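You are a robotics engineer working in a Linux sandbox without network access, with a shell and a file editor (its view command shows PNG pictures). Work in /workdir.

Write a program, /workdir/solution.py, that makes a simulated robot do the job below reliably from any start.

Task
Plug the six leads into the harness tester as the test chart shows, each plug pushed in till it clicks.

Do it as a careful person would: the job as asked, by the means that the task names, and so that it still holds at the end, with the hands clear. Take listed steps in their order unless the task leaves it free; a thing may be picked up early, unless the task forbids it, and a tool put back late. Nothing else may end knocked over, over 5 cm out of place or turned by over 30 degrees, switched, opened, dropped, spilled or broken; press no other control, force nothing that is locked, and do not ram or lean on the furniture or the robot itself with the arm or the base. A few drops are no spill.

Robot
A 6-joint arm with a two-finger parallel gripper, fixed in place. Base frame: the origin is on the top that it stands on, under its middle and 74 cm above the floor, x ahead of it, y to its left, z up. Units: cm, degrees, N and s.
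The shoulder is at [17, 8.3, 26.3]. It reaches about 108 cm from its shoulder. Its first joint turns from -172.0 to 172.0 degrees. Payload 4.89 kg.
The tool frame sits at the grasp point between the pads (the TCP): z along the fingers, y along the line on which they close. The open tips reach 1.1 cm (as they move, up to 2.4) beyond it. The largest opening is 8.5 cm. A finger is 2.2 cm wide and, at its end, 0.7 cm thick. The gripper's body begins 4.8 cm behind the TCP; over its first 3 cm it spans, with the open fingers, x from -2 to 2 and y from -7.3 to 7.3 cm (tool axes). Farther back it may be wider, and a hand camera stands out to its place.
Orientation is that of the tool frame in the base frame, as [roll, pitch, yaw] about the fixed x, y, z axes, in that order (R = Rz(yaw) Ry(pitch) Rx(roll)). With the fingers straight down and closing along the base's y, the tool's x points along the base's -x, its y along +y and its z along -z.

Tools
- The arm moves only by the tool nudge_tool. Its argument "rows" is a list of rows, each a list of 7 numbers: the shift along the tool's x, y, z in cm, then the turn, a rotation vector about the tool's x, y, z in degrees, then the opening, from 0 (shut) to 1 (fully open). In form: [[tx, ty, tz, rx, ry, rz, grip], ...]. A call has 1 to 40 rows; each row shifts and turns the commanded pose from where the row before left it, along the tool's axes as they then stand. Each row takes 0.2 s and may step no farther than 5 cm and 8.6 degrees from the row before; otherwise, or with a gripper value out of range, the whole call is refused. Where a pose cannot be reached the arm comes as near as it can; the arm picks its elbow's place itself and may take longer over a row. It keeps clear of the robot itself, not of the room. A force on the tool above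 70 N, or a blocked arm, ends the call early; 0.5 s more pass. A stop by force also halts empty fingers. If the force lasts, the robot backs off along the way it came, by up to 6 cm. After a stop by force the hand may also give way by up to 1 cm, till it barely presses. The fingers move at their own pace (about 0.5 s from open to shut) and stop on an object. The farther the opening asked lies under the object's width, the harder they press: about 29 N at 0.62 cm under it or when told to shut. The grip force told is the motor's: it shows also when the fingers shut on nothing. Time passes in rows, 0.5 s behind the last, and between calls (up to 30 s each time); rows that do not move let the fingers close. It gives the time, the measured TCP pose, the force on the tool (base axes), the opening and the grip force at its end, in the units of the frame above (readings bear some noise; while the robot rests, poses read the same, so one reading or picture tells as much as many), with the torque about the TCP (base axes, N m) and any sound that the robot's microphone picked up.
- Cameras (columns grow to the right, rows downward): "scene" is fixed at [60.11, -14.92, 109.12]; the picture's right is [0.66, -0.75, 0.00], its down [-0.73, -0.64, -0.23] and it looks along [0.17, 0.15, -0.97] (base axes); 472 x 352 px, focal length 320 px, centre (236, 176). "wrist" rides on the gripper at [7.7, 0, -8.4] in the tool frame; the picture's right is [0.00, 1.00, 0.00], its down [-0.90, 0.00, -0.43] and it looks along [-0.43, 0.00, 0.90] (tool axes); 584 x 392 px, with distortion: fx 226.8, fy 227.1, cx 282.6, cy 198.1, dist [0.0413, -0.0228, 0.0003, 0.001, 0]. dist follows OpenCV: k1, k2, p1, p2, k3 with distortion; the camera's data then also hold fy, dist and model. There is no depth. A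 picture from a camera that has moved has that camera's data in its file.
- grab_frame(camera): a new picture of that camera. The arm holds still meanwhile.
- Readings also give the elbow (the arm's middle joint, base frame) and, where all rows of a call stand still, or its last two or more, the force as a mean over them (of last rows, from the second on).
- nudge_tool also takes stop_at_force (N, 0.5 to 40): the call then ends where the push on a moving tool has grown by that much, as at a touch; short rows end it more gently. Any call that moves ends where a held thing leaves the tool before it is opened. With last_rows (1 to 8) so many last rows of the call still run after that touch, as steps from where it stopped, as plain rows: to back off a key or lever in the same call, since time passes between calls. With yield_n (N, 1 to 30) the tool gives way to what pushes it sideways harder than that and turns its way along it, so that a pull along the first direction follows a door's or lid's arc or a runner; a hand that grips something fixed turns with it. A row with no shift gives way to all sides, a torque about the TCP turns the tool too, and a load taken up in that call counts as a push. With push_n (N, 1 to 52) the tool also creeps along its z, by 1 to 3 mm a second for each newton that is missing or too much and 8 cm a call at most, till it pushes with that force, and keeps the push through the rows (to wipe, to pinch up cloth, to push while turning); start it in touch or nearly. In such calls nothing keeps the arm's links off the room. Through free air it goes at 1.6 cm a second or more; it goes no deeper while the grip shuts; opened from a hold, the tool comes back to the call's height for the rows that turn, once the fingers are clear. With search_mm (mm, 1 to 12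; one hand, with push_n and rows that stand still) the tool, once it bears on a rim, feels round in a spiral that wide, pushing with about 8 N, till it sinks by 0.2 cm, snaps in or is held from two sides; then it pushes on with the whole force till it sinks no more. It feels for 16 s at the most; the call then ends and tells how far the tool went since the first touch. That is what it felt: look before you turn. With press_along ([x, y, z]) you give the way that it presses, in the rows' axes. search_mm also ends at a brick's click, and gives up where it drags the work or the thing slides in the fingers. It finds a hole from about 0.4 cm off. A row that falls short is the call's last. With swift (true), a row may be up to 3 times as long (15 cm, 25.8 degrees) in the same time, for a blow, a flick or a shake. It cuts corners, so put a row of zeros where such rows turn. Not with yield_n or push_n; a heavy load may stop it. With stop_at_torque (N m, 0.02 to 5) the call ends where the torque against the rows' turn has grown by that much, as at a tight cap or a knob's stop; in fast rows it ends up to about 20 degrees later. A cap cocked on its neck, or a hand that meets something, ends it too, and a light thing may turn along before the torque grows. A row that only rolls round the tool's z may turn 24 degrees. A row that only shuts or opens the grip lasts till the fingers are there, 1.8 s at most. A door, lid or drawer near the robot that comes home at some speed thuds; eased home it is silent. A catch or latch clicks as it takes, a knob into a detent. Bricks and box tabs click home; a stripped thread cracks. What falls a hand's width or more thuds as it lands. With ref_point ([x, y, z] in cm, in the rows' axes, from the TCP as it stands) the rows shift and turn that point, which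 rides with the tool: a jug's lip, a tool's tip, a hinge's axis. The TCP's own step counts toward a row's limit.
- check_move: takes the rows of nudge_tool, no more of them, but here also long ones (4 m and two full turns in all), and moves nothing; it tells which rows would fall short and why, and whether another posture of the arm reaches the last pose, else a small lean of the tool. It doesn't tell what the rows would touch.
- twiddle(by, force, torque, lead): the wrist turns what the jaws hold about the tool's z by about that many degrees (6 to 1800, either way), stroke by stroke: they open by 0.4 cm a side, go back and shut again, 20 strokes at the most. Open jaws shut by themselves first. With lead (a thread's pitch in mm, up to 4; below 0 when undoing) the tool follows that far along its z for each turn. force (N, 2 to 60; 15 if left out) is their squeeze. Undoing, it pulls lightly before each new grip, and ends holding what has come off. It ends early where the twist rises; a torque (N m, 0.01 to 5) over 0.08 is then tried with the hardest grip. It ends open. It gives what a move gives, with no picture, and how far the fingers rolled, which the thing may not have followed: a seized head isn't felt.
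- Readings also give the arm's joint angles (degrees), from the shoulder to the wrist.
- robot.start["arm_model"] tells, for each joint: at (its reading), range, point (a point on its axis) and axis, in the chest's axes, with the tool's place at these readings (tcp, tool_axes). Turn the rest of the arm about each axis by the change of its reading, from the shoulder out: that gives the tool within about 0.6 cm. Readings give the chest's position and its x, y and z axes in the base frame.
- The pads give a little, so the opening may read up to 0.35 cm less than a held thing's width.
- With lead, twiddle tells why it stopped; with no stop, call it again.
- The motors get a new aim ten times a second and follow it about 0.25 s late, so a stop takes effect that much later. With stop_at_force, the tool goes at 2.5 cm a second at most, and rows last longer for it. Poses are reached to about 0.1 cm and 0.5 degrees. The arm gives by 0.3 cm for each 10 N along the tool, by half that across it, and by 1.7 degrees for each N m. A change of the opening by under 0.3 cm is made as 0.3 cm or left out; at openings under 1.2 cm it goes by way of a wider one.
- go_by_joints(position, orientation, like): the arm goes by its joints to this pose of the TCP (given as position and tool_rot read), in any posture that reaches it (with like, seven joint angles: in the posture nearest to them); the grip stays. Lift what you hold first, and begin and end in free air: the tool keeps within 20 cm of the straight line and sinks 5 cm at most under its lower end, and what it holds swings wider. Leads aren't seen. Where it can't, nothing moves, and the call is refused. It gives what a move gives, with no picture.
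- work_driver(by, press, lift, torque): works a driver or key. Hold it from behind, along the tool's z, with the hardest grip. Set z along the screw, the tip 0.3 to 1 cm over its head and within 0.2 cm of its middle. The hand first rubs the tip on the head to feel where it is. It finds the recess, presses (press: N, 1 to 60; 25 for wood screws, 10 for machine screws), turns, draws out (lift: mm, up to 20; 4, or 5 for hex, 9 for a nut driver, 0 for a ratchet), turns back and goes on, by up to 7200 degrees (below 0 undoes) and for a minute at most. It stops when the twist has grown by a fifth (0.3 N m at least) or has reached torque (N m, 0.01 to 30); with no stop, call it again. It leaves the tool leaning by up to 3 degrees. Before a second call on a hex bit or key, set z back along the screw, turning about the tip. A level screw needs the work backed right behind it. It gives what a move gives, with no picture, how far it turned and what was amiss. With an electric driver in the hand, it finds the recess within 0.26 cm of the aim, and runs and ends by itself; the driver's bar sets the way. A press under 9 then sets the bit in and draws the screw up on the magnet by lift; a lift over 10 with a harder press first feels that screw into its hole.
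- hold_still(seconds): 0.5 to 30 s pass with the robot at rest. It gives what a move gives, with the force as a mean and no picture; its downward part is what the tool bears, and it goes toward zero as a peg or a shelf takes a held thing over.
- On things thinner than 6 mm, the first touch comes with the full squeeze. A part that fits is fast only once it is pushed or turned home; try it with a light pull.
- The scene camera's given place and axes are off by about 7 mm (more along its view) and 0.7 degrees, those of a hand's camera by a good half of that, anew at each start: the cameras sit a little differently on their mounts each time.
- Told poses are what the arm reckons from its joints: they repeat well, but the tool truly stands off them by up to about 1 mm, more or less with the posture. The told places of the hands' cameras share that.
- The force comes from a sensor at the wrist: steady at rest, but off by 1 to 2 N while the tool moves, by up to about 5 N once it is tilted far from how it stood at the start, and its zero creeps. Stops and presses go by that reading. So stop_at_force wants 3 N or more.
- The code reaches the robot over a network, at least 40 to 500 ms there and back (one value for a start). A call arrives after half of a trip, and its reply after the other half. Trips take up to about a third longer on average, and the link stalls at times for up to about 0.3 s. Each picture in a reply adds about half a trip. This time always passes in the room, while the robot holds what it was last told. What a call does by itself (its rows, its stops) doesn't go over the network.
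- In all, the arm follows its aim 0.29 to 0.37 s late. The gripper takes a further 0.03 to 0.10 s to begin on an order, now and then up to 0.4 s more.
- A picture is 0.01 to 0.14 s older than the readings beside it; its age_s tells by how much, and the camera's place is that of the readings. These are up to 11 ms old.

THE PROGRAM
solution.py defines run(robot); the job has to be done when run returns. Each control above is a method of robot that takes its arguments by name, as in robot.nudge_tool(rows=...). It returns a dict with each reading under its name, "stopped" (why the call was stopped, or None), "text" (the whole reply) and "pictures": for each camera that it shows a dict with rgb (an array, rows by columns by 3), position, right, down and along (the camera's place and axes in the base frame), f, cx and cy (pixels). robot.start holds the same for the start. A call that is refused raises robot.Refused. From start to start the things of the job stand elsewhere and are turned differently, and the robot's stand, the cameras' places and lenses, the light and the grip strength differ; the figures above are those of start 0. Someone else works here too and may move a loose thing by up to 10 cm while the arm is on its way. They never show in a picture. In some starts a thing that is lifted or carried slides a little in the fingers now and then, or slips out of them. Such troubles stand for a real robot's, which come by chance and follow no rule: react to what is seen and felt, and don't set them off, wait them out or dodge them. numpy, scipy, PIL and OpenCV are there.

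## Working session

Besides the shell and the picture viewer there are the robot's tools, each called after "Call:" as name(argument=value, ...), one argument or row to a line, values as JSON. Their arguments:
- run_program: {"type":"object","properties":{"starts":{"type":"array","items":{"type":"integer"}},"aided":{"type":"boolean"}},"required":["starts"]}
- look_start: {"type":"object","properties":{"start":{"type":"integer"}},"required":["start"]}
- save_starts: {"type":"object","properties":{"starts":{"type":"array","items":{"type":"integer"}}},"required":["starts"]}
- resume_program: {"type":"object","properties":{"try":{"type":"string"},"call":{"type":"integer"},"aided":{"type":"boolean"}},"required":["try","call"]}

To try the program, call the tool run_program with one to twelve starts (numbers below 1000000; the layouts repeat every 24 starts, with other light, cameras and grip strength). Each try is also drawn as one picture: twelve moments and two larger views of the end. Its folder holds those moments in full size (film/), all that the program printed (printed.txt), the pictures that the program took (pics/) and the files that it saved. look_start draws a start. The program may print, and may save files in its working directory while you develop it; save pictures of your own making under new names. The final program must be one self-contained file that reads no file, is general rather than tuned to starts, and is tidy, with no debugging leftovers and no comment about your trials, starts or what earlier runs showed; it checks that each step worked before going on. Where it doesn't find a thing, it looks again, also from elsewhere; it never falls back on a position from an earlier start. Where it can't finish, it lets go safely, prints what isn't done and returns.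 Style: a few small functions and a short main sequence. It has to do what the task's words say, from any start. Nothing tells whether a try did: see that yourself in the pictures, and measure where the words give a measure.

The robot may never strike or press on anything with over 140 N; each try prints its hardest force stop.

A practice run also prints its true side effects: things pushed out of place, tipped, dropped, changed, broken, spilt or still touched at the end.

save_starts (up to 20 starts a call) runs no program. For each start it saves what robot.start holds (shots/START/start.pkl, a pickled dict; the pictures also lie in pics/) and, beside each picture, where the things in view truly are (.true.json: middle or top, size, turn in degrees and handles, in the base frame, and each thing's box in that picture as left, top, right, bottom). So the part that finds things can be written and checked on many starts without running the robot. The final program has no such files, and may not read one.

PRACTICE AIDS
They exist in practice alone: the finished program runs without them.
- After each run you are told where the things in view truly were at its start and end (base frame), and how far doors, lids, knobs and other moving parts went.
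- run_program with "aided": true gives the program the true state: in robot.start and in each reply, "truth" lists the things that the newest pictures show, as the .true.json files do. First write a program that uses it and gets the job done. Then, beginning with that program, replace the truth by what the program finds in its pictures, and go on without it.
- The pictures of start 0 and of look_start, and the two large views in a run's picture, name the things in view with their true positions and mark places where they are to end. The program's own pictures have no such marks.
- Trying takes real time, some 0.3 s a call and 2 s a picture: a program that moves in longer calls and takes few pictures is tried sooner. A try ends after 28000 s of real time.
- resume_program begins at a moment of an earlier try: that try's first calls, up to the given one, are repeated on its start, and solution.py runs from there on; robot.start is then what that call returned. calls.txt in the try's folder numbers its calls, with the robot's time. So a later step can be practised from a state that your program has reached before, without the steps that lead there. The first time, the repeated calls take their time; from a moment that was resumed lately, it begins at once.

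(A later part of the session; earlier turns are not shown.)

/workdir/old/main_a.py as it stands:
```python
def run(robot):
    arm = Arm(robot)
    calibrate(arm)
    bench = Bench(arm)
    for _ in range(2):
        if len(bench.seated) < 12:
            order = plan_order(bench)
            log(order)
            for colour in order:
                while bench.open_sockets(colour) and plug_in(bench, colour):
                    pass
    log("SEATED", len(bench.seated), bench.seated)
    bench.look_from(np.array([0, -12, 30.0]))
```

```bash
cd /workdir && ls && wc -l p*.py main_a.py dev.py && cat build.sh final.sh && cat p1_base.py
```

```text
__pycache__
build.sh
data.py
dev.py
edge.py
final.sh
find0.py
geo0.py
geo1.py
geo2.py
lg.sh
lib0.py
main_a.py
main_x.py
old
p1_base.py
p2_tester.py
p3_see.py
p4_bench.py
p5_handle.py
pics
runs
seat.py
shots
sm.sh
solution.py
start0
stats.py
tm.py
tmp
tt.py
tv.py
vf.py
vg.py
vm.py
  219 p1_base.py
  125 p2_tester.py
  249 p3_see.py
  165 p4_bench.py
  491 p5_handle.py
   45 main_a.py
   54 dev.py
 1348 total
#!/bin/bash
cd /workdir; cat p1_base.py p2_tester.py p3_see.py p4_bench.py p5_handle.py dev.py ${1:-main_a.py} > solution.py; python -m py_compile solution.py; python -m pyflakes solution.py 2>/dev/null
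#!/bin/bash
# tidy build without logging -> solution.py
cd /workdir; for f in p1_base.py p2_tester.py p3_see.py p4_bench.py p5_handle.py main_a.py; do python - $f <<'PY'
import sys,re
s=''.join(l for l in open(sys.argv[1]) if not re.match(r'\s*log\(',l))
print(s.strip('\n')+'\n\n')
PY
done | python -c "import sys;print(sys.stdin.read().rstrip('\n'))" > solution.py; python -m py_compile solution.py; python -m pyflakes solution.py 2>/dev/null; grep -n 'log(\|truth\|feel(' solution.py
"""Plug six leads into the harness tester as its test chart shows.

Lengths are in cm, angles in degrees. Work is planned in the tester's frame: its origin is on the
bench under the middle of the socket face, x runs from A1 to B6, y into the tester and z up.
"""
import contextlib
import functools
import itertools
import re
from dataclasses import dataclass, replace

import cv2
import numpy as np
from scipy.ndimage import gaussian_filter1d, map_coordinates
from scipy.optimize import least_squares
from scipy.spatial.transform import Rotation

CHART = {"red": ("A1", "B2"), "blue": ("A2", "B1"), "yellow": ("A3", "B4"),
         "white": ("A4", "B5"), "orange": ("A5", "B6"), "black": ("A6", "B3")}
COLOUR_OF = {name: colour for colour, names in CHART.items() for name in names}

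# The tester: its case, the two blue panels on its face and the sockets.
CASE_HALF, CASE_DEPTH, CASE_TOP = 28.0, 9.0, 10.3
PANEL_X, PANEL_Z = (1.3, 26.7), (2.46, 9.26)
SOCKET_FIRST, SOCKET_PITCH, SOCKET_Z = 3.5, 4.2, 4.65
BENCH_FRONT, BENCH_HALF = -32.0, 50.0

# A plug, from its middle: y points to the nose.
BODY = np.array(list(itertools.product((-0.96, 0.96), (-1.2, 1.4), (-0.8, 0.8))))
NOSE = np.array(list(itertools.product((-0.7, 0.7), (1.4, 2.25), (-0.5, 0.5))))
BOOT = np.array([(x * r, y, z * r) for y, r in ((-1.2, 0.4), (-2.6, 0.25)) for x in (-1, 1) for z in (-1, 1)])
NOSE_TIP = np.array([0.0, 2.25, 0.0])
PLUG_WIDTH, LYING_Z, SEATED_Y, CABLE_Z, CABLE_LENGTH = 1.9, 0.8, -1.42, 0.25, 39.0
CELL = 0.15

# The arm and its hand.
UPPER_ARM, FOREARM, SIDE_STEP, WRIST_STEP, HAND_LENGTH = 42.5, 39.2, 13.4, 10.0, 24.2
FULL_OPEN, TIP, PAD_HALF = 8.5, 2.4, 1.1
CAMERA = np.array([7.7, 0.0, -8.4])
UP = np.array([0.0, 0.0, 1.0])

# Getting about: a height clear of all leads, a pose that every other is reached from, and places to look from.
SAFE_Z, APPROACH, CARRY_Z = 8.5, 6.5, 8.0
HUB = (np.array([0.0, -20.0, 14.0]), np.array([0.0, 0.0, 25.0]))
SURVEY = [(0, -19, 28), (-23, -19, 28), (23, -19, 28), (12, -27, 28), (-12, -27, 28), (-36, -10, 28), (36, -10, 28),
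          (-12, -8, 22), (12, -8, 22)]

# Offsets (x, z) at which a plug is aimed till it enters, and how far a seated plug may seem to stand out.
AIMS = [(0, -0.05), (0, -0.3), (0, 0.22), (-0.25, -0.05), (0.25, -0.05), (0, -0.55), (0, 0.5)]
FLUSH = 0.22
ROUNDS, STEPS = 3, 26


class Trouble(Exception):
    """A step did not work."""


# ---------------------------------------------------------------- geometry

def turn(axes, angles):
    return Rotation.from_euler(axes, angles, degrees=True).as_matrix()


def corners(box):
    return np.array(list(itertools.product(*box)))


def wrap(angle):
    return (angle + 180.0) % 360.0 - 180.0


FINGERS_DOWN = np.array([[0.0, 1.0, 0.0], [1.0, 0.0, 0.0], [0.0, 0.0, -1.0]])


def hand_axes(angles):
    """Tool axes for (heading, roll, tilt); at zero the fingers hang down, camera toward the tester."""
    return turn("ZYX", angles) @ FINGERS_DOWN


def hand_angles(axes):
    return Rotation.from_matrix(axes @ FINGERS_DOWN.T).as_euler("ZYX", degrees=True)


def socket_place(name):
    number = int(name[1])
    side, steps = (-1, 6 - number) if name[0] == "A" else (1, number - 1)
    return np.array([side * (SOCKET_FIRST + SOCKET_PITCH * steps), 0.0, SOCKET_Z])


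@dataclass
class View:
    """A picture with its camera's place and axes (right, down, along) in some frame."""
    picture: dict
    place: np.ndarray
    axes: np.ndarray

    @classmethod
    def of(cls, picture, tester=(0, 0, 0), mount=(0,) * 6):
        """The view in the frame of a tester at (x, y, yaw), with the camera mount's error taken out."""
        axes = np.column_stack([picture["right"], picture["down"], picture["along"]])
        place = picture["position"] + axes @ mount[:3] - [tester[0], tester[1], 0]
        back = turn("z", -tester[2])
        return cls(picture, back @ place, back @ axes @ Rotation.from_rotvec(mount[3:], degrees=True).as_matrix())

    def pixels(self, points):
        pic = self.picture
        local = (points - self.place) @ self.axes
        x, y = np.moveaxis(local[..., :2] / np.maximum(local[..., 2:], 1e-3), -1, 0).clip(-3, 3)
        k1, k2, p1, p2, _ = pic.get("dist", np.zeros(5))
        r2 = np.minimum(x * x + y * y, 2.8)
        gain = 1 + k1 * r2 + k2 * r2 * r2
        return np.stack([pic["f"] * (x * gain + 2 * p1 * x * y + p2 * (r2 + 2 * x * x)) + pic["cx"],
                         pic.get("fy", pic["f"]) * (y * gain + p1 * (r2 + 2 * y * y) + 2 * p2 * x * y) + pic["cy"]], -1)

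    def sees(self, points, border=6):
        pixels = self.pixels(points)
        size = np.array(self.picture["rgb"].shape[1::-1])
        return ((pixels > border) & (pixels < size - border)).all(-1)

    def flatten(self, image, xs, ys, z):
        """The image as it falls on the level plane at height z."""
        x, y = np.meshgrid(xs, ys)
        pixels = self.pixels(np.stack([x, y, np.full_like(x, z)], -1)).astype(np.float32)
        return cv2.remap(image, pixels[..., 0], pixels[..., 1], cv2.INTER_LINEAR)


# ---------------------------------------------------------------- the arm

class Arm:
    """Moves and pictures in the tester's frame."""

    def __init__(self, robot):
        self.robot = robot
        self.reply = robot.start
        self.tester = np.zeros(3)
        self.mount = np.zeros(6)
        self.white = np.full(3, 180.0)
        self.hand = None
        self.opening = FULL_OPEN
        self.sounds = []
        self.shoulder = np.add(robot.start["chest position"], robot.start["arm_model"]["point"][0])

    def pose(self):
        back = turn("z", -self.tester[2])
        place = back @ (np.array(self.reply["position"]) - [*self.tester[:2], 0])
        return place, hand_angles(back @ turn("xyz", self.reply["tool_rot"]))

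    def in_reach(self, place, angles, margin=0.25):
        """Whether the arm takes this pose in its working posture, neither stretched nor folded too far."""
        forth = turn("z", self.tester[2])
        axes = forth @ hand_axes(angles)
        wrist = forth @ place + [*self.tester[:2], 0] - HAND_LENGTH * axes[:, 2] - self.shoulder
        radius = np.hypot(*wrist[:2])
        if radius < 2 * SIDE_STEP:
            return False
        swing = np.arctan2(wrist[1], wrist[0]) - np.arcsin(SIDE_STEP / radius)
        side = np.array([-np.sin(swing), np.cos(swing), 0.0])
        link = np.cross(axes[:, 2], side)
        link /= np.linalg.norm(link)
        span = np.linalg.norm(wrist - SIDE_STEP * side - WRIST_STEP * link)
        last_joint = np.degrees(np.arctan2(link @ axes[:, 1], -link @ axes[:, 0]))
        unwound = np.degrees(swing) + 90 - self.tester[2] - angles[0]
        return 17.5 < span < UPPER_ARM + FOREARM - margin and abs(unwound + wrap(last_joint - unwound)) < 171

    def rows(self, path, step=4.0, swing=7.0):
        """Rows that lead from the present pose through the (place, angles) poses of a path."""
        place, angles = self.pose()
        rows = []
        for goal, goal_angles in path:
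            shift, change = np.subtract(goal, place), np.subtract(goal_angles, angles)
            count = int(np.ceil(max(np.linalg.norm(shift) / step, np.abs(change).sum() / swing, 1e-6)))
            for _ in range(count):
                axes = hand_axes(angles)
                place, angles = place + shift / count, angles + change / count
                spin = Rotation.from_matrix(axes.T @ hand_axes(angles)).as_rotvec(degrees=True)
                rows.append([*(axes.T @ shift / count).tolist(), *spin.tolist(), self.opening / FULL_OPEN])
        return rows

    def call(self, control, **arguments):
        """Use one of the robot's controls, and note the clicks of plugs going in and coming out."""
        try:
            reply = getattr(self.robot, control)(**arguments)
        except self.robot.Refused as refusal:
            raise Trouble(f"a call was refused: {refusal}") from refusal
        self.sounds += re.findall("snap|pop", " ".join(re.findall("heard:.*", reply["text"])))
        return reply

    def can_follow(self, path):
        return "would fall short" not in self.call("check_move", rows=self.rows(path, 8.0, 16.0)[:40])["text"]

    def move(self, *path, step=4.0, force=None):
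        """Follow a path. With a force limit, say whether it got to the end; else it has to get there."""
        rows = self.rows(path, step)
        limit = {"stop_at_force": force} if force else {}
        for first in range(0, len(rows), 40):
            self.reply = self.call("nudge_tool", rows=rows[first:first + 40], **limit)
            if self.reply["stopped"]:
                break
        place, angles = self.pose()
        arrived = np.linalg.norm(place - path[-1][0]) < 0.8 and abs(wrap(angles - path[-1][1])).max() < 3
        if not force and not arrived:
            raise Trouble("the arm did not get to a pose")
        return arrived and not self.reply["stopped"]

    def shift(self, offset, **options):
        place, angles = self.pose()
        return self.move((place + offset, angles), **options)

    def grip(self, opening):
        self.opening = opening
        self.reply = self.call("nudge_tool", rows=[[0, 0, 0, 0, 0, 0, opening / FULL_OPEN]])
        return self.reply["grip_width"]

    def picture(self, camera="wrist"):
        return self.call("grab_frame", camera=camera)["pictures"][camera]

    def look(self):
        return View.of(self.picture(), self.tester, self.mount)
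```

```bash
cd /workdir && cat p2_tester.py p3_see.py
```

```text
# ---------------------------------------------------------------- finding the tester

def spot_tester(view, xs, ys, yaws):
    """The best (score, pose) for a pale case top over blue panels, with green bench before them."""
    rgb = view.picture["rgb"].astype(np.float32) + 8
    red, green, blue = np.moveaxis(rgb, -1, 0)
    pale = np.float32((rgb.min(2) > 0.72 * rgb.max(2)) & (green > 90))
    bench = np.float32((green > 1.35 * red) & (green > 1.05 * blue))
    panel = np.float32((blue > 1.25 * red) & (blue > 0.97 * green))
    top = view.flatten(pale - bench - panel, xs, ys, CASE_TOP)
    floor = view.flatten(bench - pale, xs, ys, 0.0)
    face = view.flatten(panel, xs, ys, 4.0) + view.flatten(panel, xs, ys, 6.0)
    parts = ((top, 1.0, (0, CASE_HALF), (0, CASE_DEPTH)), (top, -0.3, (CASE_HALF + 1, CASE_HALF + 4), (0, CASE_DEPTH)),
             (floor, 0.5, (0, CASE_HALF), (-8, -1)), (face, 0.7, PANEL_X, (-0.6, 0.6)))
    grid = np.stack(np.meshgrid(*[np.arange(-34.0, 35.0)] * 2), -1)
    best = (-np.inf, None)
    for yaw in yaws:
        x, y = np.moveaxis(grid @ turn("z", yaw)[:2, :2], -1, 0)
        score = 0
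        for image, weight, (x0, x1), (y0, y1) in parts:
            kernel = np.float32((abs(x) >= x0) & (abs(x) <= x1) & (y >= y0) & (y <= y1))
            score = score + weight * cv2.filter2D(image, -1, kernel / kernel.sum(), borderType=cv2.BORDER_CONSTANT)
        row, column = np.unravel_index(score.argmax(), score.shape)
        if score[row, column] > best[0]:
            best = (score[row, column], np.array([xs[column], ys[row], yaw]))
    return best


def search_tester(picture, near=None):
    """The tester's rough pose in the base frame, or None."""
    view = View.of(picture)
    if near is None:
        span = np.arange(-130.0, 130.0)
        near = spot_tester(view, span, span, np.arange(-60.0, 300.0, 6.0))[1]
    span = np.arange(-45.0, 46.0)
    score, pose = spot_tester(view, near[0] + span, near[1] + span, near[2] + np.arange(-8.0, 8.5))
    return np.array([*pose[:2], wrap(pose[2])]) if score > 1.7 else None


def panel_outline():
    """Points on the outlines of the blue panels, and their outward normals."""
    marks = []
    for side in (-1, 1):
        for x in np.linspace(PANEL_X[0] + 0.8, PANEL_X[1] - 0.8, 24):
            marks += [(side * x, 0, PANEL_Z[0], 0, 0, -1), (side * x, 0, PANEL_Z[1], 0, 0, 1)]
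        for z in np.linspace(PANEL_Z[0] + 0.7, PANEL_Z[1] - 0.7, 10):
            marks += [(side * PANEL_X[0], 0, z, -side, 0, 0), (side * PANEL_X[1], 0, z, side, 0, 0)]
    return np.hsplit(np.array(marks, float), 2)


def panel_edges(view, reach):
    """Where the outline truly lies in a view: its points, their pixels and the edges' normals."""
    points, outward = panel_outline()
    pixels = view.pixels(points)
    normals = (view.pixels(points + 0.05 * np.cross(outward, [0, 1, 0])) - pixels)[:, ::-1] * [1, -1]
    normals /= np.linalg.norm(normals, axis=1, keepdims=True) + 1e-9
    scale = (normals * (view.pixels(points + 0.05 * outward) - pixels)).sum(1) / 0.05
    normals *= np.sign(scale)[:, None]
    steps = np.arange(-reach, reach + 0.01, 0.1)
    line = pixels[:, None] + steps[:, None] * normals[:, None]
    red = cv2.GaussianBlur(view.picture["rgb"][..., 0].astype(np.float32), (0, 0), 0.7 if reach < 5 else 1.5)
    rise = np.gradient(map_coordinates(red, [line[..., 1], line[..., 0]], order=3, mode="nearest"), 0.1, axis=1)
    good = (rise.max(1) > 8) & (abs(scale) > 2.5) & view.sees(points, 8)
    return points[good], (pixels + steps[rise.argmax(1), None] * normals)[good], normals[good]


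def fit_tester(arm, pictures):
    """Fit the tester's pose and the camera mount's error to the panel outlines; gives the share that fits."""
    guess = np.r_[arm.tester, arm.mount]
    for reach in (12, 8, 4, 2):
        edges = [panel_edges(View.of(p, guess[:3], guess[3:]), reach) for p in pictures]

        def misses(x):
            off = [((View.of(p, x[:3], x[3:]).pixels(points) - pixels) * normals).sum(1)
                   for p, (points, pixels, normals) in zip(pictures, edges)]
            return np.concatenate(off + [0.3 * x[3:]] * 25)

        fit = least_squares(misses, guess, loss="cauchy", f_scale=reach / 4)
        guess = fit.x
    arm.tester, arm.mount = guess[:3], guess[3:]
    off = fit.fun[:-6 * 25]
    return (abs(off) < 1).sum() / max(len(off), 60 * len(pictures))


def rough_tester(arm):
    """Look for the tester with the scene camera and the hand's camera, turning the hand between looks."""
    pictures = list(arm.robot.start["pictures"].values())
    for heading in (45, 0, -45, 135, 180, None):
        for picture in pictures:
            pose = search_tester(picture)
            if pose is not None:
                return pose
        if heading is not None:
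            place = arm.pose()[0]
            arm.move(([*place[:2], 45.0], (heading, 0, 20)))
            pictures = [arm.picture("scene"), arm.picture()]
    raise Trouble("the tester was not found")


def calibrate(arm):
    """Measure the tester and the camera's mount from several views of the socket face."""
    arm.tester = rough_tester(arm)
    place, angles = arm.pose()
    arm.move(([np.clip(place[0], -15, 10), min(place[1], -18), place[2]], angles), ([0, -24, 22], (0, 0, 50)))
    pictures = [arm.picture()]
    pose = search_tester(pictures[0], arm.tester)
    if pose is not None:
        arm.tester = pose
    if fit_tester(arm, pictures) < 0.5:
        raise Trouble("the tester's face was not recognised")
    top = np.array([[x, 2.0, CASE_TOP] for x in range(-24, 25)])
    columns, rows = View.of(pictures[0], arm.tester, arm.mount).pixels(top).round().astype(int).T
    arm.white = np.median(pictures[0]["rgb"][rows, columns], axis=0)
    for pose in (([-12, -13, 9], (-30, 0, 55)), ([-16, -12, 8], (0, 0, 25)), ([-2, -12, 8], (35, 0, 35)),
                 ([2, -13, 8], (0, 0, 65)), ([8, -12, 8], (-35, 0, 35)), ([18, -12, 8], (0, 0, 25))):
        if arm.in_reach(*pose) and arm.can_follow([pose]):
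            arm.move(pose)
            pictures.append(arm.picture())
            share = fit_tester(arm, pictures)
    if len(pictures) < 4 or share < 0.7:
        raise Trouble("the tester could not be measured")
    arm.hand = own_hand(pictures, arm.white)
    arm.move(HUB)


# ---------------------------------------------------------------- finding plugs

@dataclass
class Plug:
    """A plug's middle and its (heading, roll, pitch); at zero it lies flat, nose toward the tester."""
    colour: str
    place: np.ndarray
    angles: np.ndarray
    match: float = 0.0

    @property
    def axes(self):
        return turn("ZYX", self.angles)

    def points(self, local):
        return self.place + np.asarray(local) @ self.axes.T


def colour_masks(rgb, white):
    """Which pixels show the bench, a plug's pale nose, and each lead's colour."""
    rgb = cv2.GaussianBlur(np.float32(rgb * 200.0 / white), (0, 0), 0.6)
    hue, strength, value = np.moveaxis(cv2.cvtColor(rgb, cv2.COLOR_RGB2HSV), -1, 0)
    green = rgb[..., 1] - rgb[..., 0]
    teal = (hue > 120) & (hue < 192)
    green /= max(np.median(np.append(green[teal & (green > 25)], 55.0)), 35.0)
    vivid = (strength > 0.42) & (value > 28)
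    return {"bench": teal & (green > 0.4) & (strength > 0.27),
            "nose": (strength < 0.27) & (value > 100),
            "white": (strength < 0.25) & (value > 68),
            "black": (green <= 0.4) & (value < 100) & (strength * value < 30) & (green > -0.25),
            "red": vivid & ((hue > 330) | (hue < 15)), "orange": vivid & (hue >= 15) & (hue < 37),
            "yellow": vivid & (hue >= 37) & (hue < 85), "blue": vivid & (hue > 198) & (hue < 250) & (strength * value > 30)}


def own_hand(pictures, white):
    """The pixels that the open hand covers: low in the picture, and never the bench."""
    free = np.any([colour_masks(p["rgb"], white)["bench"] for p in pictures], axis=0)
    free[:len(free) // 2] = True
    hand = cv2.morphologyEx(np.uint8(~free), cv2.MORPH_OPEN, np.ones((5, 5)))
    return cv2.dilate(hand, np.ones((9, 9))) > 0


def cover(pixels, grid, bloom=0.0):
    """How far each point of a grid lies inside the hull of some pixels, from 0 to 1."""
    hull = pixels[cv2.convexHull(np.float32(pixels), returnPoints=False)[:, 0]]
    normals = (np.roll(hull, -1, 0) - hull)[:, ::-1] * [1, -1]
    normals /= np.linalg.norm(normals, axis=1, keepdims=True) + 1e-9
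    outside = (normals @ grid.T - (hull * normals).sum(1)[:, None]).max(0)
    return np.clip(0.5 + (bloom - outside) / 2, 0, 1)


class Sight:
    """A view sorted by colour. What the hand, the tester and seated plugs cover is left out."""

    def __init__(self, view, white, hidden, seated=()):
        self.view = view
        pic = view.picture
        self.grid = np.stack(np.meshgrid(*map(np.arange, pic["rgb"].shape[1::-1])), -1).astype(float)
        lens = np.array([[pic["f"], 0, pic["cx"]], [0, pic["fy"], pic["cy"]], [0, 0, 1]])
        flat = cv2.undistortPoints(self.grid.reshape(-1, 1, 2), lens, np.array(pic["dist"])).reshape(self.grid.shape)
        rays = np.dstack([flat, np.ones(flat.shape[:2])]) @ view.axes.T
        front = view.place[1] - view.place[2] * rays[..., 1] / np.minimum(rays[..., 2], -1e-3)
        shown = ~hidden & (front > BENCH_FRONT) & (front < 20) & ((flat ** 2).sum(-1) < 2.2)
        boxes = [((-CASE_HALF - 0.4, -0.15, -1), (CASE_HALF + 0.4, 25, CASE_TOP + 0.3))]
        boxes += [(socket_place(name) - [1.2, 2.9, 1.1], socket_place(name) + [1.2, 0, 1.1]) for name in seated]
        for box in boxes:
            ends = [(np.array(corner) - view.place) / (rays + 1e-9) for corner in box]
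            shown &= np.minimum(*ends).max(-1).clip(0) >= np.maximum(*ends).min(-1)
        masks = colour_masks(pic["rgb"], white)
        masks.update(shown=shown, clutter=~masks["bench"])
        self.masks = {name: cv2.GaussianBlur(np.float32(mask & shown), (0, 0), 0.7) for name, mask in masks.items()}

    def shows(self, name, points):
        """How much of a mask lies in line with each point."""
        pixels = self.view.pixels(points)
        return map_coordinates(self.masks[name], [pixels[..., 1], pixels[..., 0]], order=1)


class Patch:
    """The pixels of a sight around a plug, to compare poses of that plug with."""

    def __init__(self, sight, plug):
        self.view = view = sight.view
        middle = view.pixels(plug.place)
        half = 3.2 * view.picture["f"] / max((plug.place - view.place) @ view.axes[:, 2], 4.0)
        (left, top), (right, bottom) = np.maximum([middle - half, middle + half], 0).astype(int)
        step = 1 + int(half > 45)
        window = np.s_[top:bottom:step, left:right:step]
        self.grid = sight.grid[window].reshape(-1, 2)
        self.body, self.nose, bench, shown = (sight.masks[name][window].ravel()
                                              for name in (plug.colour, "nose", "bench", "shown"))
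        self.weight = np.maximum(np.minimum(self.body + self.nose + bench, 1), 0.25) * (shown > 0.9)
        self.pale = plug.colour == "white"

    def draw(self, plug, bloom):
        """How much the plug's body and its nose would cover each pixel."""
        body, boot, nose = (cover(self.view.pixels(plug.points(part)), self.grid, bloom) for part in (BODY, BOOT, NOSE))
        body = np.maximum(body, boot)
        if self.pale:
            return np.maximum(body, nose), self.nose
        if (self.view.place - plug.place) @ plug.axes[:, 1] > NOSE[0, 1]:
            return body * (1 - nose), nose
        return body, nose * (1 - body)

    def misses(self, plug, bloom):
        body, nose = self.draw(plug, bloom)
        return np.r_[self.weight * (body - self.body), 0.7 * self.weight * (nose - self.nose)]

    def match(self, plug, bloom):
        """About 0.9 where a plug lies just so, and under 0.5 where none does."""
        body, nose = self.draw(plug, bloom)
        near = cover(self.view.pixels(plug.points(corners(((-1.3, 1.3), (-2.2, 2.7), (-0.8, 0.8))))), self.grid)
        wrong = near * (abs(body - self.body) + 1.5 * np.maximum(nose - self.nose, 0))
        return (self.weight * (body - wrong)).sum() / max(body.sum(), 30.0)


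def fit_plug(sights, plug, free=("across", "along", "heading")):
    """Fit the named coordinates of a plug, and the pictures' bloom, to its outline in the sights."""
    patches = [Patch(sight, plug) for sight in sights]
    names = ("across", "along", "up", "heading", "roll", "pitch")
    spread = np.diag([1, 1, 1, 30, 30, 30.0])[[names.index(name) for name in free]]

    def moved(change):
        shift, swing = np.split(change[1:] @ spread, 2)
        return Plug(plug.colour, plug.points(shift), wrap(plug.angles + swing)), np.tanh(3 * change[0]) * ("up" in free)

    def misses(change):
        return np.concatenate([patch.misses(*moved(change)) for patch in patches] + [3 * change])

    fitted, bloom = moved(least_squares(misses, np.zeros(len(free) + 1), xtol=3e-3, ftol=2e-4, max_nfev=20).x)
    fitted.match = np.mean([patch.match(fitted, bloom) for patch in patches])
    return fitted


@functools.lru_cache
def plug_stencils(heading):
    """Weights for a lead's colour and for pale pixels that add up to 1 over a plug lying with this heading."""
    grid = np.stack(np.meshgrid(*[np.arange(-24, 25) * CELL] * 2), -1) @ turn("z", heading)[:2, :2]
    x, y = abs(grid[..., 0]), grid[..., 1]
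    body, nose = (x < 0.95) & (y > -1.2) & (y < 1.4), (x < 0.7) & (y > 1.5) & (y < 2.25)
    boot = (x < 0.3) & (y > -3.2) & (y < -1.2)
    bare = ((x > 0.6) & (x < 1.2) & (y > -2.8) & (y < -1.7)) | ((x < 0.7) & (y > 2.7) & (y < 3.3))
    own = 0.55 * body / body.sum() + 0.2 * boot / boot.sum() - 0.3 * bare / bare.sum()
    return np.float32(own), np.float32(0.25 * nose / nose.sum())


def guess_plugs(sight, colour, near, span):
    """Rough poses of up to four plugs within some span of a place."""
    xs, ys = np.array(near)[:2, None] + np.arange(-span - 3.6, span + 3.6, CELL)
    own = sight.view.flatten(sight.masks[colour], xs, ys, 1.2)
    rows, columns = np.nonzero(cv2.GaussianBlur(own, (0, 0), 0.6 / CELL)[24:-24, 24:-24] > 0.5)
    if not len(rows):
        return []
    xs, ys = xs[columns.min():columns.max() + 49], ys[rows.min():rows.max() + 49]
    flats = [sight.view.flatten(sight.masks[name], xs, ys, 1.2) for name in (colour, "nose")]
    headings = np.arange(-180, 180, 15)
    scores = np.array([sum(cv2.matchTemplate(flat, stencil, cv2.TM_CCORR)
                           for flat, stencil in zip(flats, plug_stencils(heading))) for heading in headings])
    heading, y, x = np.meshgrid(headings, ys[24:-24], xs[24:-24], indexing="ij")
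    guesses = []
    while len(guesses) < 4 and scores.max() > 0.5:
        at = np.unravel_index(scores.argmax(), scores.shape)
        guesses.append(Plug(colour, np.array([x[at], y[at], LYING_Z]), np.array([heading[at], 0.0, 0.0]), scores[at]))
        apart = np.hypot(x[0] - x[at], y[0] - y[at])
        scores[(apart < 1.4) & (abs(wrap(headings - heading[at])) < 100)[:, None, None]] = 0
        if guesses[-1].match > 0.85 and colour != "white":
            scores[:, apart < 1.4] = 0
    return guesses


def find_plugs(sight, colour):
    """The plugs of one colour that a sight shows on the bench."""
    guesses = guess_plugs(sight, colour, sight.view.place, 30.0)
    return distinct([fit_plug([sight], guess) for guess in guesses if abs(guess.place[0]) < BENCH_HALF])


def measure_plug(sights, plug):
    """A plug from close sights: lying flat, or raised and leaning where that fits clearly better."""
    guesses = [(guess, sight.view.place) for sight in sights for guess in guess_plugs(sight, plug.colour, plug.place, 2.2)]
    flats = distinct([fit_plug(sights, guess) for guess in [plug] + [guess for guess, _ in guesses]])
    flats = sorted(flats, key=lambda flat: np.linalg.norm(flat.place - plug.place) - 3 * flat.match)[:1]
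    if not flats or flats[0].match < 0.6:
        patches = [Patch(sight, plug) for sight in sights]
        lifted = [Plug(plug.colour, guess.place + rise * (eye - guess.place) / (eye[2] - LYING_Z), guess.angles)
                  for guess, eye in guesses for rise in np.arange(0, 4.1, 0.5)]
        start = max(lifted + flats, key=lambda guess: sum(patch.match(guess, 0) for patch in patches), default=plug)
    else:
        start = flats[0]
    leaning = fit_plug(sights, start, ("across", "along", "up", "heading", "roll", "pitch"))
    leaning.angles[1] *= abs(leaning.angles[1]) > 15
    leaning.place[2] = max(leaning.place[2] - 0.1, LYING_Z)
    is_raised = leaning.place[2] > LYING_Z + 0.3 or leaning.angles[1] != 0 or not -4.5 < leaning.angles[2] < 9
    return leaning if not flats or is_raised and leaning.match > flats[0].match + 0.02 else flats[0]


def distinct(plugs):
    """The best of some finds that are not the same plug, the clearest first."""
    kept = []
    for plug in sorted(plugs, key=lambda plug: -plug.match):
        if plug.match > 0.4 and all(np.linalg.norm(plug.place - other.place) > 1.6 for other in kept):
            kept.append(plug)
    return kept


def socket_gap(sights, socket):
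    """How far the rear edge of the plug in a socket lies behind that of a seated one, or None where it is empty."""
    gaps = np.arange(-0.85, 0.86, 0.03)
    top = [[(x, SEATED_Y + BODY[0, 1] - gap, 0.8) for x in np.linspace(-1.3, 1.3, 27)] for gap in gaps]
    seen = np.min([sight.shows(COLOUR_OF[socket], socket_place(socket) + top) for sight in sights], axis=0).mean(1)
    body = seen[:15].mean()
    return gaps[15:][np.argmax(np.r_[seen[15:-1], 0] < 0.7 * body)] if body > 0.4 else None


def trace_cable(sights, plug, length):
    """Points a centimetre apart on the cable behind a plug, each with its heading and how well it shows."""
    point = np.array([*plug.points([0, -2.2, 0])[:2], CABLE_Z])
    heading, bend, trail = plug.angles[0] + 180, 0.0, []
    for _ in range(length):
        bends = np.arange(-40.0, 41.0, 4.0)
        ways = np.radians(heading + bends[:, None] * np.linspace(1, 1.4, 8))
        ahead = point + np.cumsum(0.25 * np.stack([-np.sin(ways), np.cos(ways), 0 * ways], -1), axis=1)
        seen = sum(s.shows(plug.colour, ahead) + 0.3 * s.shows("clutter", ahead) for s in sights)
        seen /= 1.3 * np.maximum(sum(s.shows("shown", ahead) for s in sights), 1)
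        best = np.argmax(gaussian_filter1d(seen.mean(1), 1.5) - 0.002 * abs(bends - 0.6 * bend))
        point, bend = ahead[best, 3], bends[best]
        heading += bend
        trail.append((point, heading, seen[best, 2:5].mean()))
        if len(trail) > 4 and max(step[2] for step in trail[-5:]) < 0.35:
            break
    while trail and trail[-1][2] < 0.6:
        trail.pop()
    return trail


def clutter(sights, points, but=None):
    """The share of the points at which something may be, other than the lead of one colour."""
    bare = np.max([s.shows("bench", points) + (s.shows(but, points) if but else 0) for s in sights], axis=0)
    return np.mean(np.max([s.shows("clutter", points) for s in sights], axis=0) * np.clip(1 - bare, 0, 1))


def lying_on(sights, plug):
    """The colours of the leads that cross over a plug or the near half of its cable."""
    line = np.array([plug.points([0, y, 0.8]) for y in (1.0, -1.0)] + [step[0] for step in trace_cable(sights, plug, 20)])
    points = np.concatenate([np.linspace(*pair, 8) for pair in zip(line, line[1:])])
    nearest = np.argmax([s.shows("shown", points) / np.linalg.norm(points - s.view.place, axis=1) for s in sights], axis=0)
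    shows = {colour: np.choose(nearest, [s.shows(colour, points) for s in sights]) for colour in CHART}
    return {colour for colour in CHART if ((shows[colour] > 0.7) & (shows[plug.colour] < 0.2)).sum() > 1}
```

```bash
cd /workdir && cat p4_bench.py
```

```text
# ---------------------------------------------------------------- getting about and looking

def lattice(box, counts):
    return np.array(list(itertools.product(*(np.linspace(*side, count) for side, count in zip(box, counts)))))


def both_sides(points):
    return np.vstack([points, points * [1, -1, 1]])


def raised(pose, height):
    return pose[0] + height * UP, pose[1]


def slack(colour, place):
    """How much cable is to spare when a lead runs from one of its sockets by way of some place to the other."""
    return CABLE_LENGTH - sum(np.linalg.norm(place - socket_place(name) + [0, 4, 0]) for name in CHART[colour])


@functools.lru_cache
def hand_points(opening):
    """Points that fill the fingers, their links, the gripper's body and the camera, in the tool frame."""
    gap = opening / 2
    tip = TIP - 1.3 * (opening / FULL_OPEN) ** 2.5
    boxes = (((-1.1, 1.1), (gap, gap + 0.75), (0.5, tip)), ((-1.1, 1.1), (gap, gap + 1.6), (-2, 0.5)),
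             ((-1.9, 1.9), (0, min(gap + 3.5, 7.3)), (-4.8, -2)), ((-2, 2), (0, 7.3), (-7.8, -4.8)),
             ((-4, 4), (0, 6), (-22, -7.8)), ((4, 10.2), (0, 2.5), (-12, -6.5)))
    return both_sides(np.vstack([lattice(box, (3, 4, 4)) for box in boxes]))


class Bench:
    """The work place: what is plugged in, where the hand may go, and what the camera finds."""

    def __init__(self, arm):
        self.arm = arm
        self.seated = set()
        self.last_seen = {}
        self.mirages = []
        self.chance = np.random.default_rng(0)
        self.hub = {name: arm.reply[reading] for name, reading in
                    (("position", "position"), ("orientation", "tool_rot"), ("like", "joint angles"))}

    def open_sockets(self, colour):
        return [name for name in CHART[colour] if name not in self.seated]

    def loops_around(self, place):
        """The finished leads that hang around a place or close by it."""
        return [colour for colour in CHART if not self.open_sockets(colour) and slack(colour, place) > -2.5]

    def strains(self, start, end):
        """Whether a move would draw taut a finished lead that hangs around its start."""
        return any(slack(colour, end) < min(slack(colour, start) - 0.3, 1.0) for colour in self.loops_around(start))

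    def is_free(self, place, angles, opening, ignore_seated=False):
        """Whether the hand reaches this pose, clear of the bench, the tester, its chart and the seated plugs."""
        if not self.arm.in_reach(place, angles):
            return False
        points = place + hand_points(opening) @ hand_axes(angles).T
        boxes = [((-CASE_HALF - 0.6, -0.4, 0), (CASE_HALF + 0.6, 25, CASE_TOP + 0.6)), ((-18, 8, 0), (18, 25, 60))]
        boxes += [(socket_place(name) - [1.3, 5.0, 1.3], socket_place(name) + [1.3, 0, 1.3])
                  for name in self.seated if not ignore_seated]
        return points[:, 2].min() > 0 and not any(((points > low) & (points < high)).all(1).any() for low, high in boxes)

    def is_open_way(self, path, opening, ignore_seated=False):
        """Whether the hand is free all along a path of poses."""
        for start, end in zip(path, path[1:]):
            start, end = np.concatenate(start), np.concatenate(end)
            count = int(max(np.linalg.norm((end - start)[:3]) / 2, abs(end - start)[3:].max() / 8)) + 2
            if not all(self.is_free(*np.split(pose, 2), opening, ignore_seated) for pose in np.linspace(start, end, count)[1:]):
                return False
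        return True

    def can_take(self, grasp, ignore_seated=False):
        way = grasp.way_in()
        return self.is_free(*way[0], grasp.opening) and self.is_open_way(way, grasp.opening, ignore_seated)

    def travel(self, goal, opening):
        """Bring the empty hand to a pose above everything on the bench."""
        arm, start = self.arm, self.arm.pose()
        arm.opening = opening
        for between in ([], [HUB], [raised(start, 8), HUB], [raised(start, 8), HUB, raised(goal, 8)]):
            if self.is_open_way([start, *between, goal], opening):
                return arm.move(*between, goal)
        raise Trouble("there is no way to a pose")

    def go_home(self):
        """Bring the hand back to the hub; from an awkward posture, by the joints."""
        try:
            self.travel(HUB, FULL_OPEN)
        except Trouble:
            self.arm.shift(8 * UP, force=15)
            self.arm.reply = self.arm.call("go_by_joints", **self.hub)

    def look_from(self, camera, at_sockets=False):
        """A sight straight down from this camera place, or from the nearest one that the arm reaches."""
        inward = np.array([-camera[0], -18 - camera[1], 0]) / max(np.hypot(camera[0], 18 + camera[1]), 1)
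        for step in range(0, 30, 2):
            for angles in ((0, 0, 25), (0, -15, 25), (0, 15, 25), (0, 0, 40)):
                pose = camera + step * inward - hand_axes(angles) @ CAMERA, angles
                if self.is_free(*pose, FULL_OPEN):
                    self.travel(pose, FULL_OPEN)
                    return Sight(self.arm.look(), self.arm.white, self.arm.hand, () if at_sockets else self.seated)
        raise Trouble("there is no place to look from")

    def loose_plugs(self, colour, finds):
        """The likeliest of some finds, as many as the lead has loose plugs, and noted for the next search."""
        def belief(plug):
            return plug.match - 0.15 * sum(np.linalg.norm(plug.place - place) < 2 for place in self.mirages)

        plugs = sorted(distinct(finds), key=belief, reverse=True)[:len(self.open_sockets(colour))]
        if plugs:
            self.last_seen[colour] = np.mean([plug.place for plug in plugs], axis=0)
        return plugs, len(plugs) == len(self.open_sockets(colour)) and belief(plugs[-1]) > 0.68

    def find(self, colour):
        """The loose plugs of one colour; looks from place to place till it is sure of all of them."""
        near, finds = self.last_seen.get(colour, HUB[0]), []
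        first = (near[0], min(near[1] - 3, -8), 27)
        for camera in [first] + sorted(SURVEY, key=lambda camera: abs(camera[0] - first[0])):
            finds += find_plugs(self.look_from(np.array(camera, float)), colour)
            plugs, sure = self.loose_plugs(colour, finds)
            if sure:
                break
        if not plugs:
            raise Trouble(f"no loose {colour} plug was found")
        return plugs

    def survey(self, colours):
        """The loose plugs that a sweep along the bench shows, by colour, and its sights."""
        side = 1 if self.arm.pose()[0][0] < 0 else -1
        sights = [self.look_from(np.array(camera, float)) for camera in sorted(SURVEY[:3])[::side]]
        return {colour: self.loose_plugs(colour, sum((find_plugs(sight, colour) for sight in sights), []))[0]
                for colour in colours}, sights

    def inspect(self, rough):
        """Measure a plug from both of its sides; gives the plug and the two sights."""
        across = turn("z", rough.angles[0])[:, 0]
        above = np.array([rough.place[0], min(rough.place[1] - 2, -4.5 - 6.5 * abs(across[1])), 20.0])
        sights = [self.look_from(above + side * 6.5 * across) for side in (1, -1)]
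        plug = measure_plug(sights, rough)
        if plug.match < 0.6:
            self.mirages.append(rough.place)
        if plug.match < 0.35:
            raise Trouble(f"the {plug.colour} plug is no longer there")
        return plug, sights

    def look_behind(self, plug):
        """Two wide sights of the bench behind a plug and toward the front."""
        behind = plug.points([0, -8, 0])
        middle = np.array([0.85 * behind[0], (behind[1] - 20) / 2, 26.0])
        return [self.look_from(middle + [side, 0, 0]) for side in (-5, 5)]

    def look_at_sockets(self, names):
        """By socket, how far the plug that sticks in it stands out from its seat; empty ones are left out."""
        sights, gaps = {}, {}
        for name in sorted(names, key=lambda name: socket_place(name)[0]):
            stations = sorted(sorted((-28, -18, -9, 0, 9, 18, 28), key=lambda x: abs(x - socket_place(name)[0]))[:2])
            for x in stations:
                sights[x] = sights.get(x) or self.look_from(np.array([x, -2.5, 19.0]), at_sockets=True)
            gap = socket_gap([sights[x] for x in stations], name)
            log("socket", name, gap and round(gap, 2), truth_near(self, Plug(COLOUR_OF[name], socket_place(name) + [0, SEATED_Y, 0], np.zeros(3))))
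            if gap is not None:
                gaps[name] = gap
        return gaps
```

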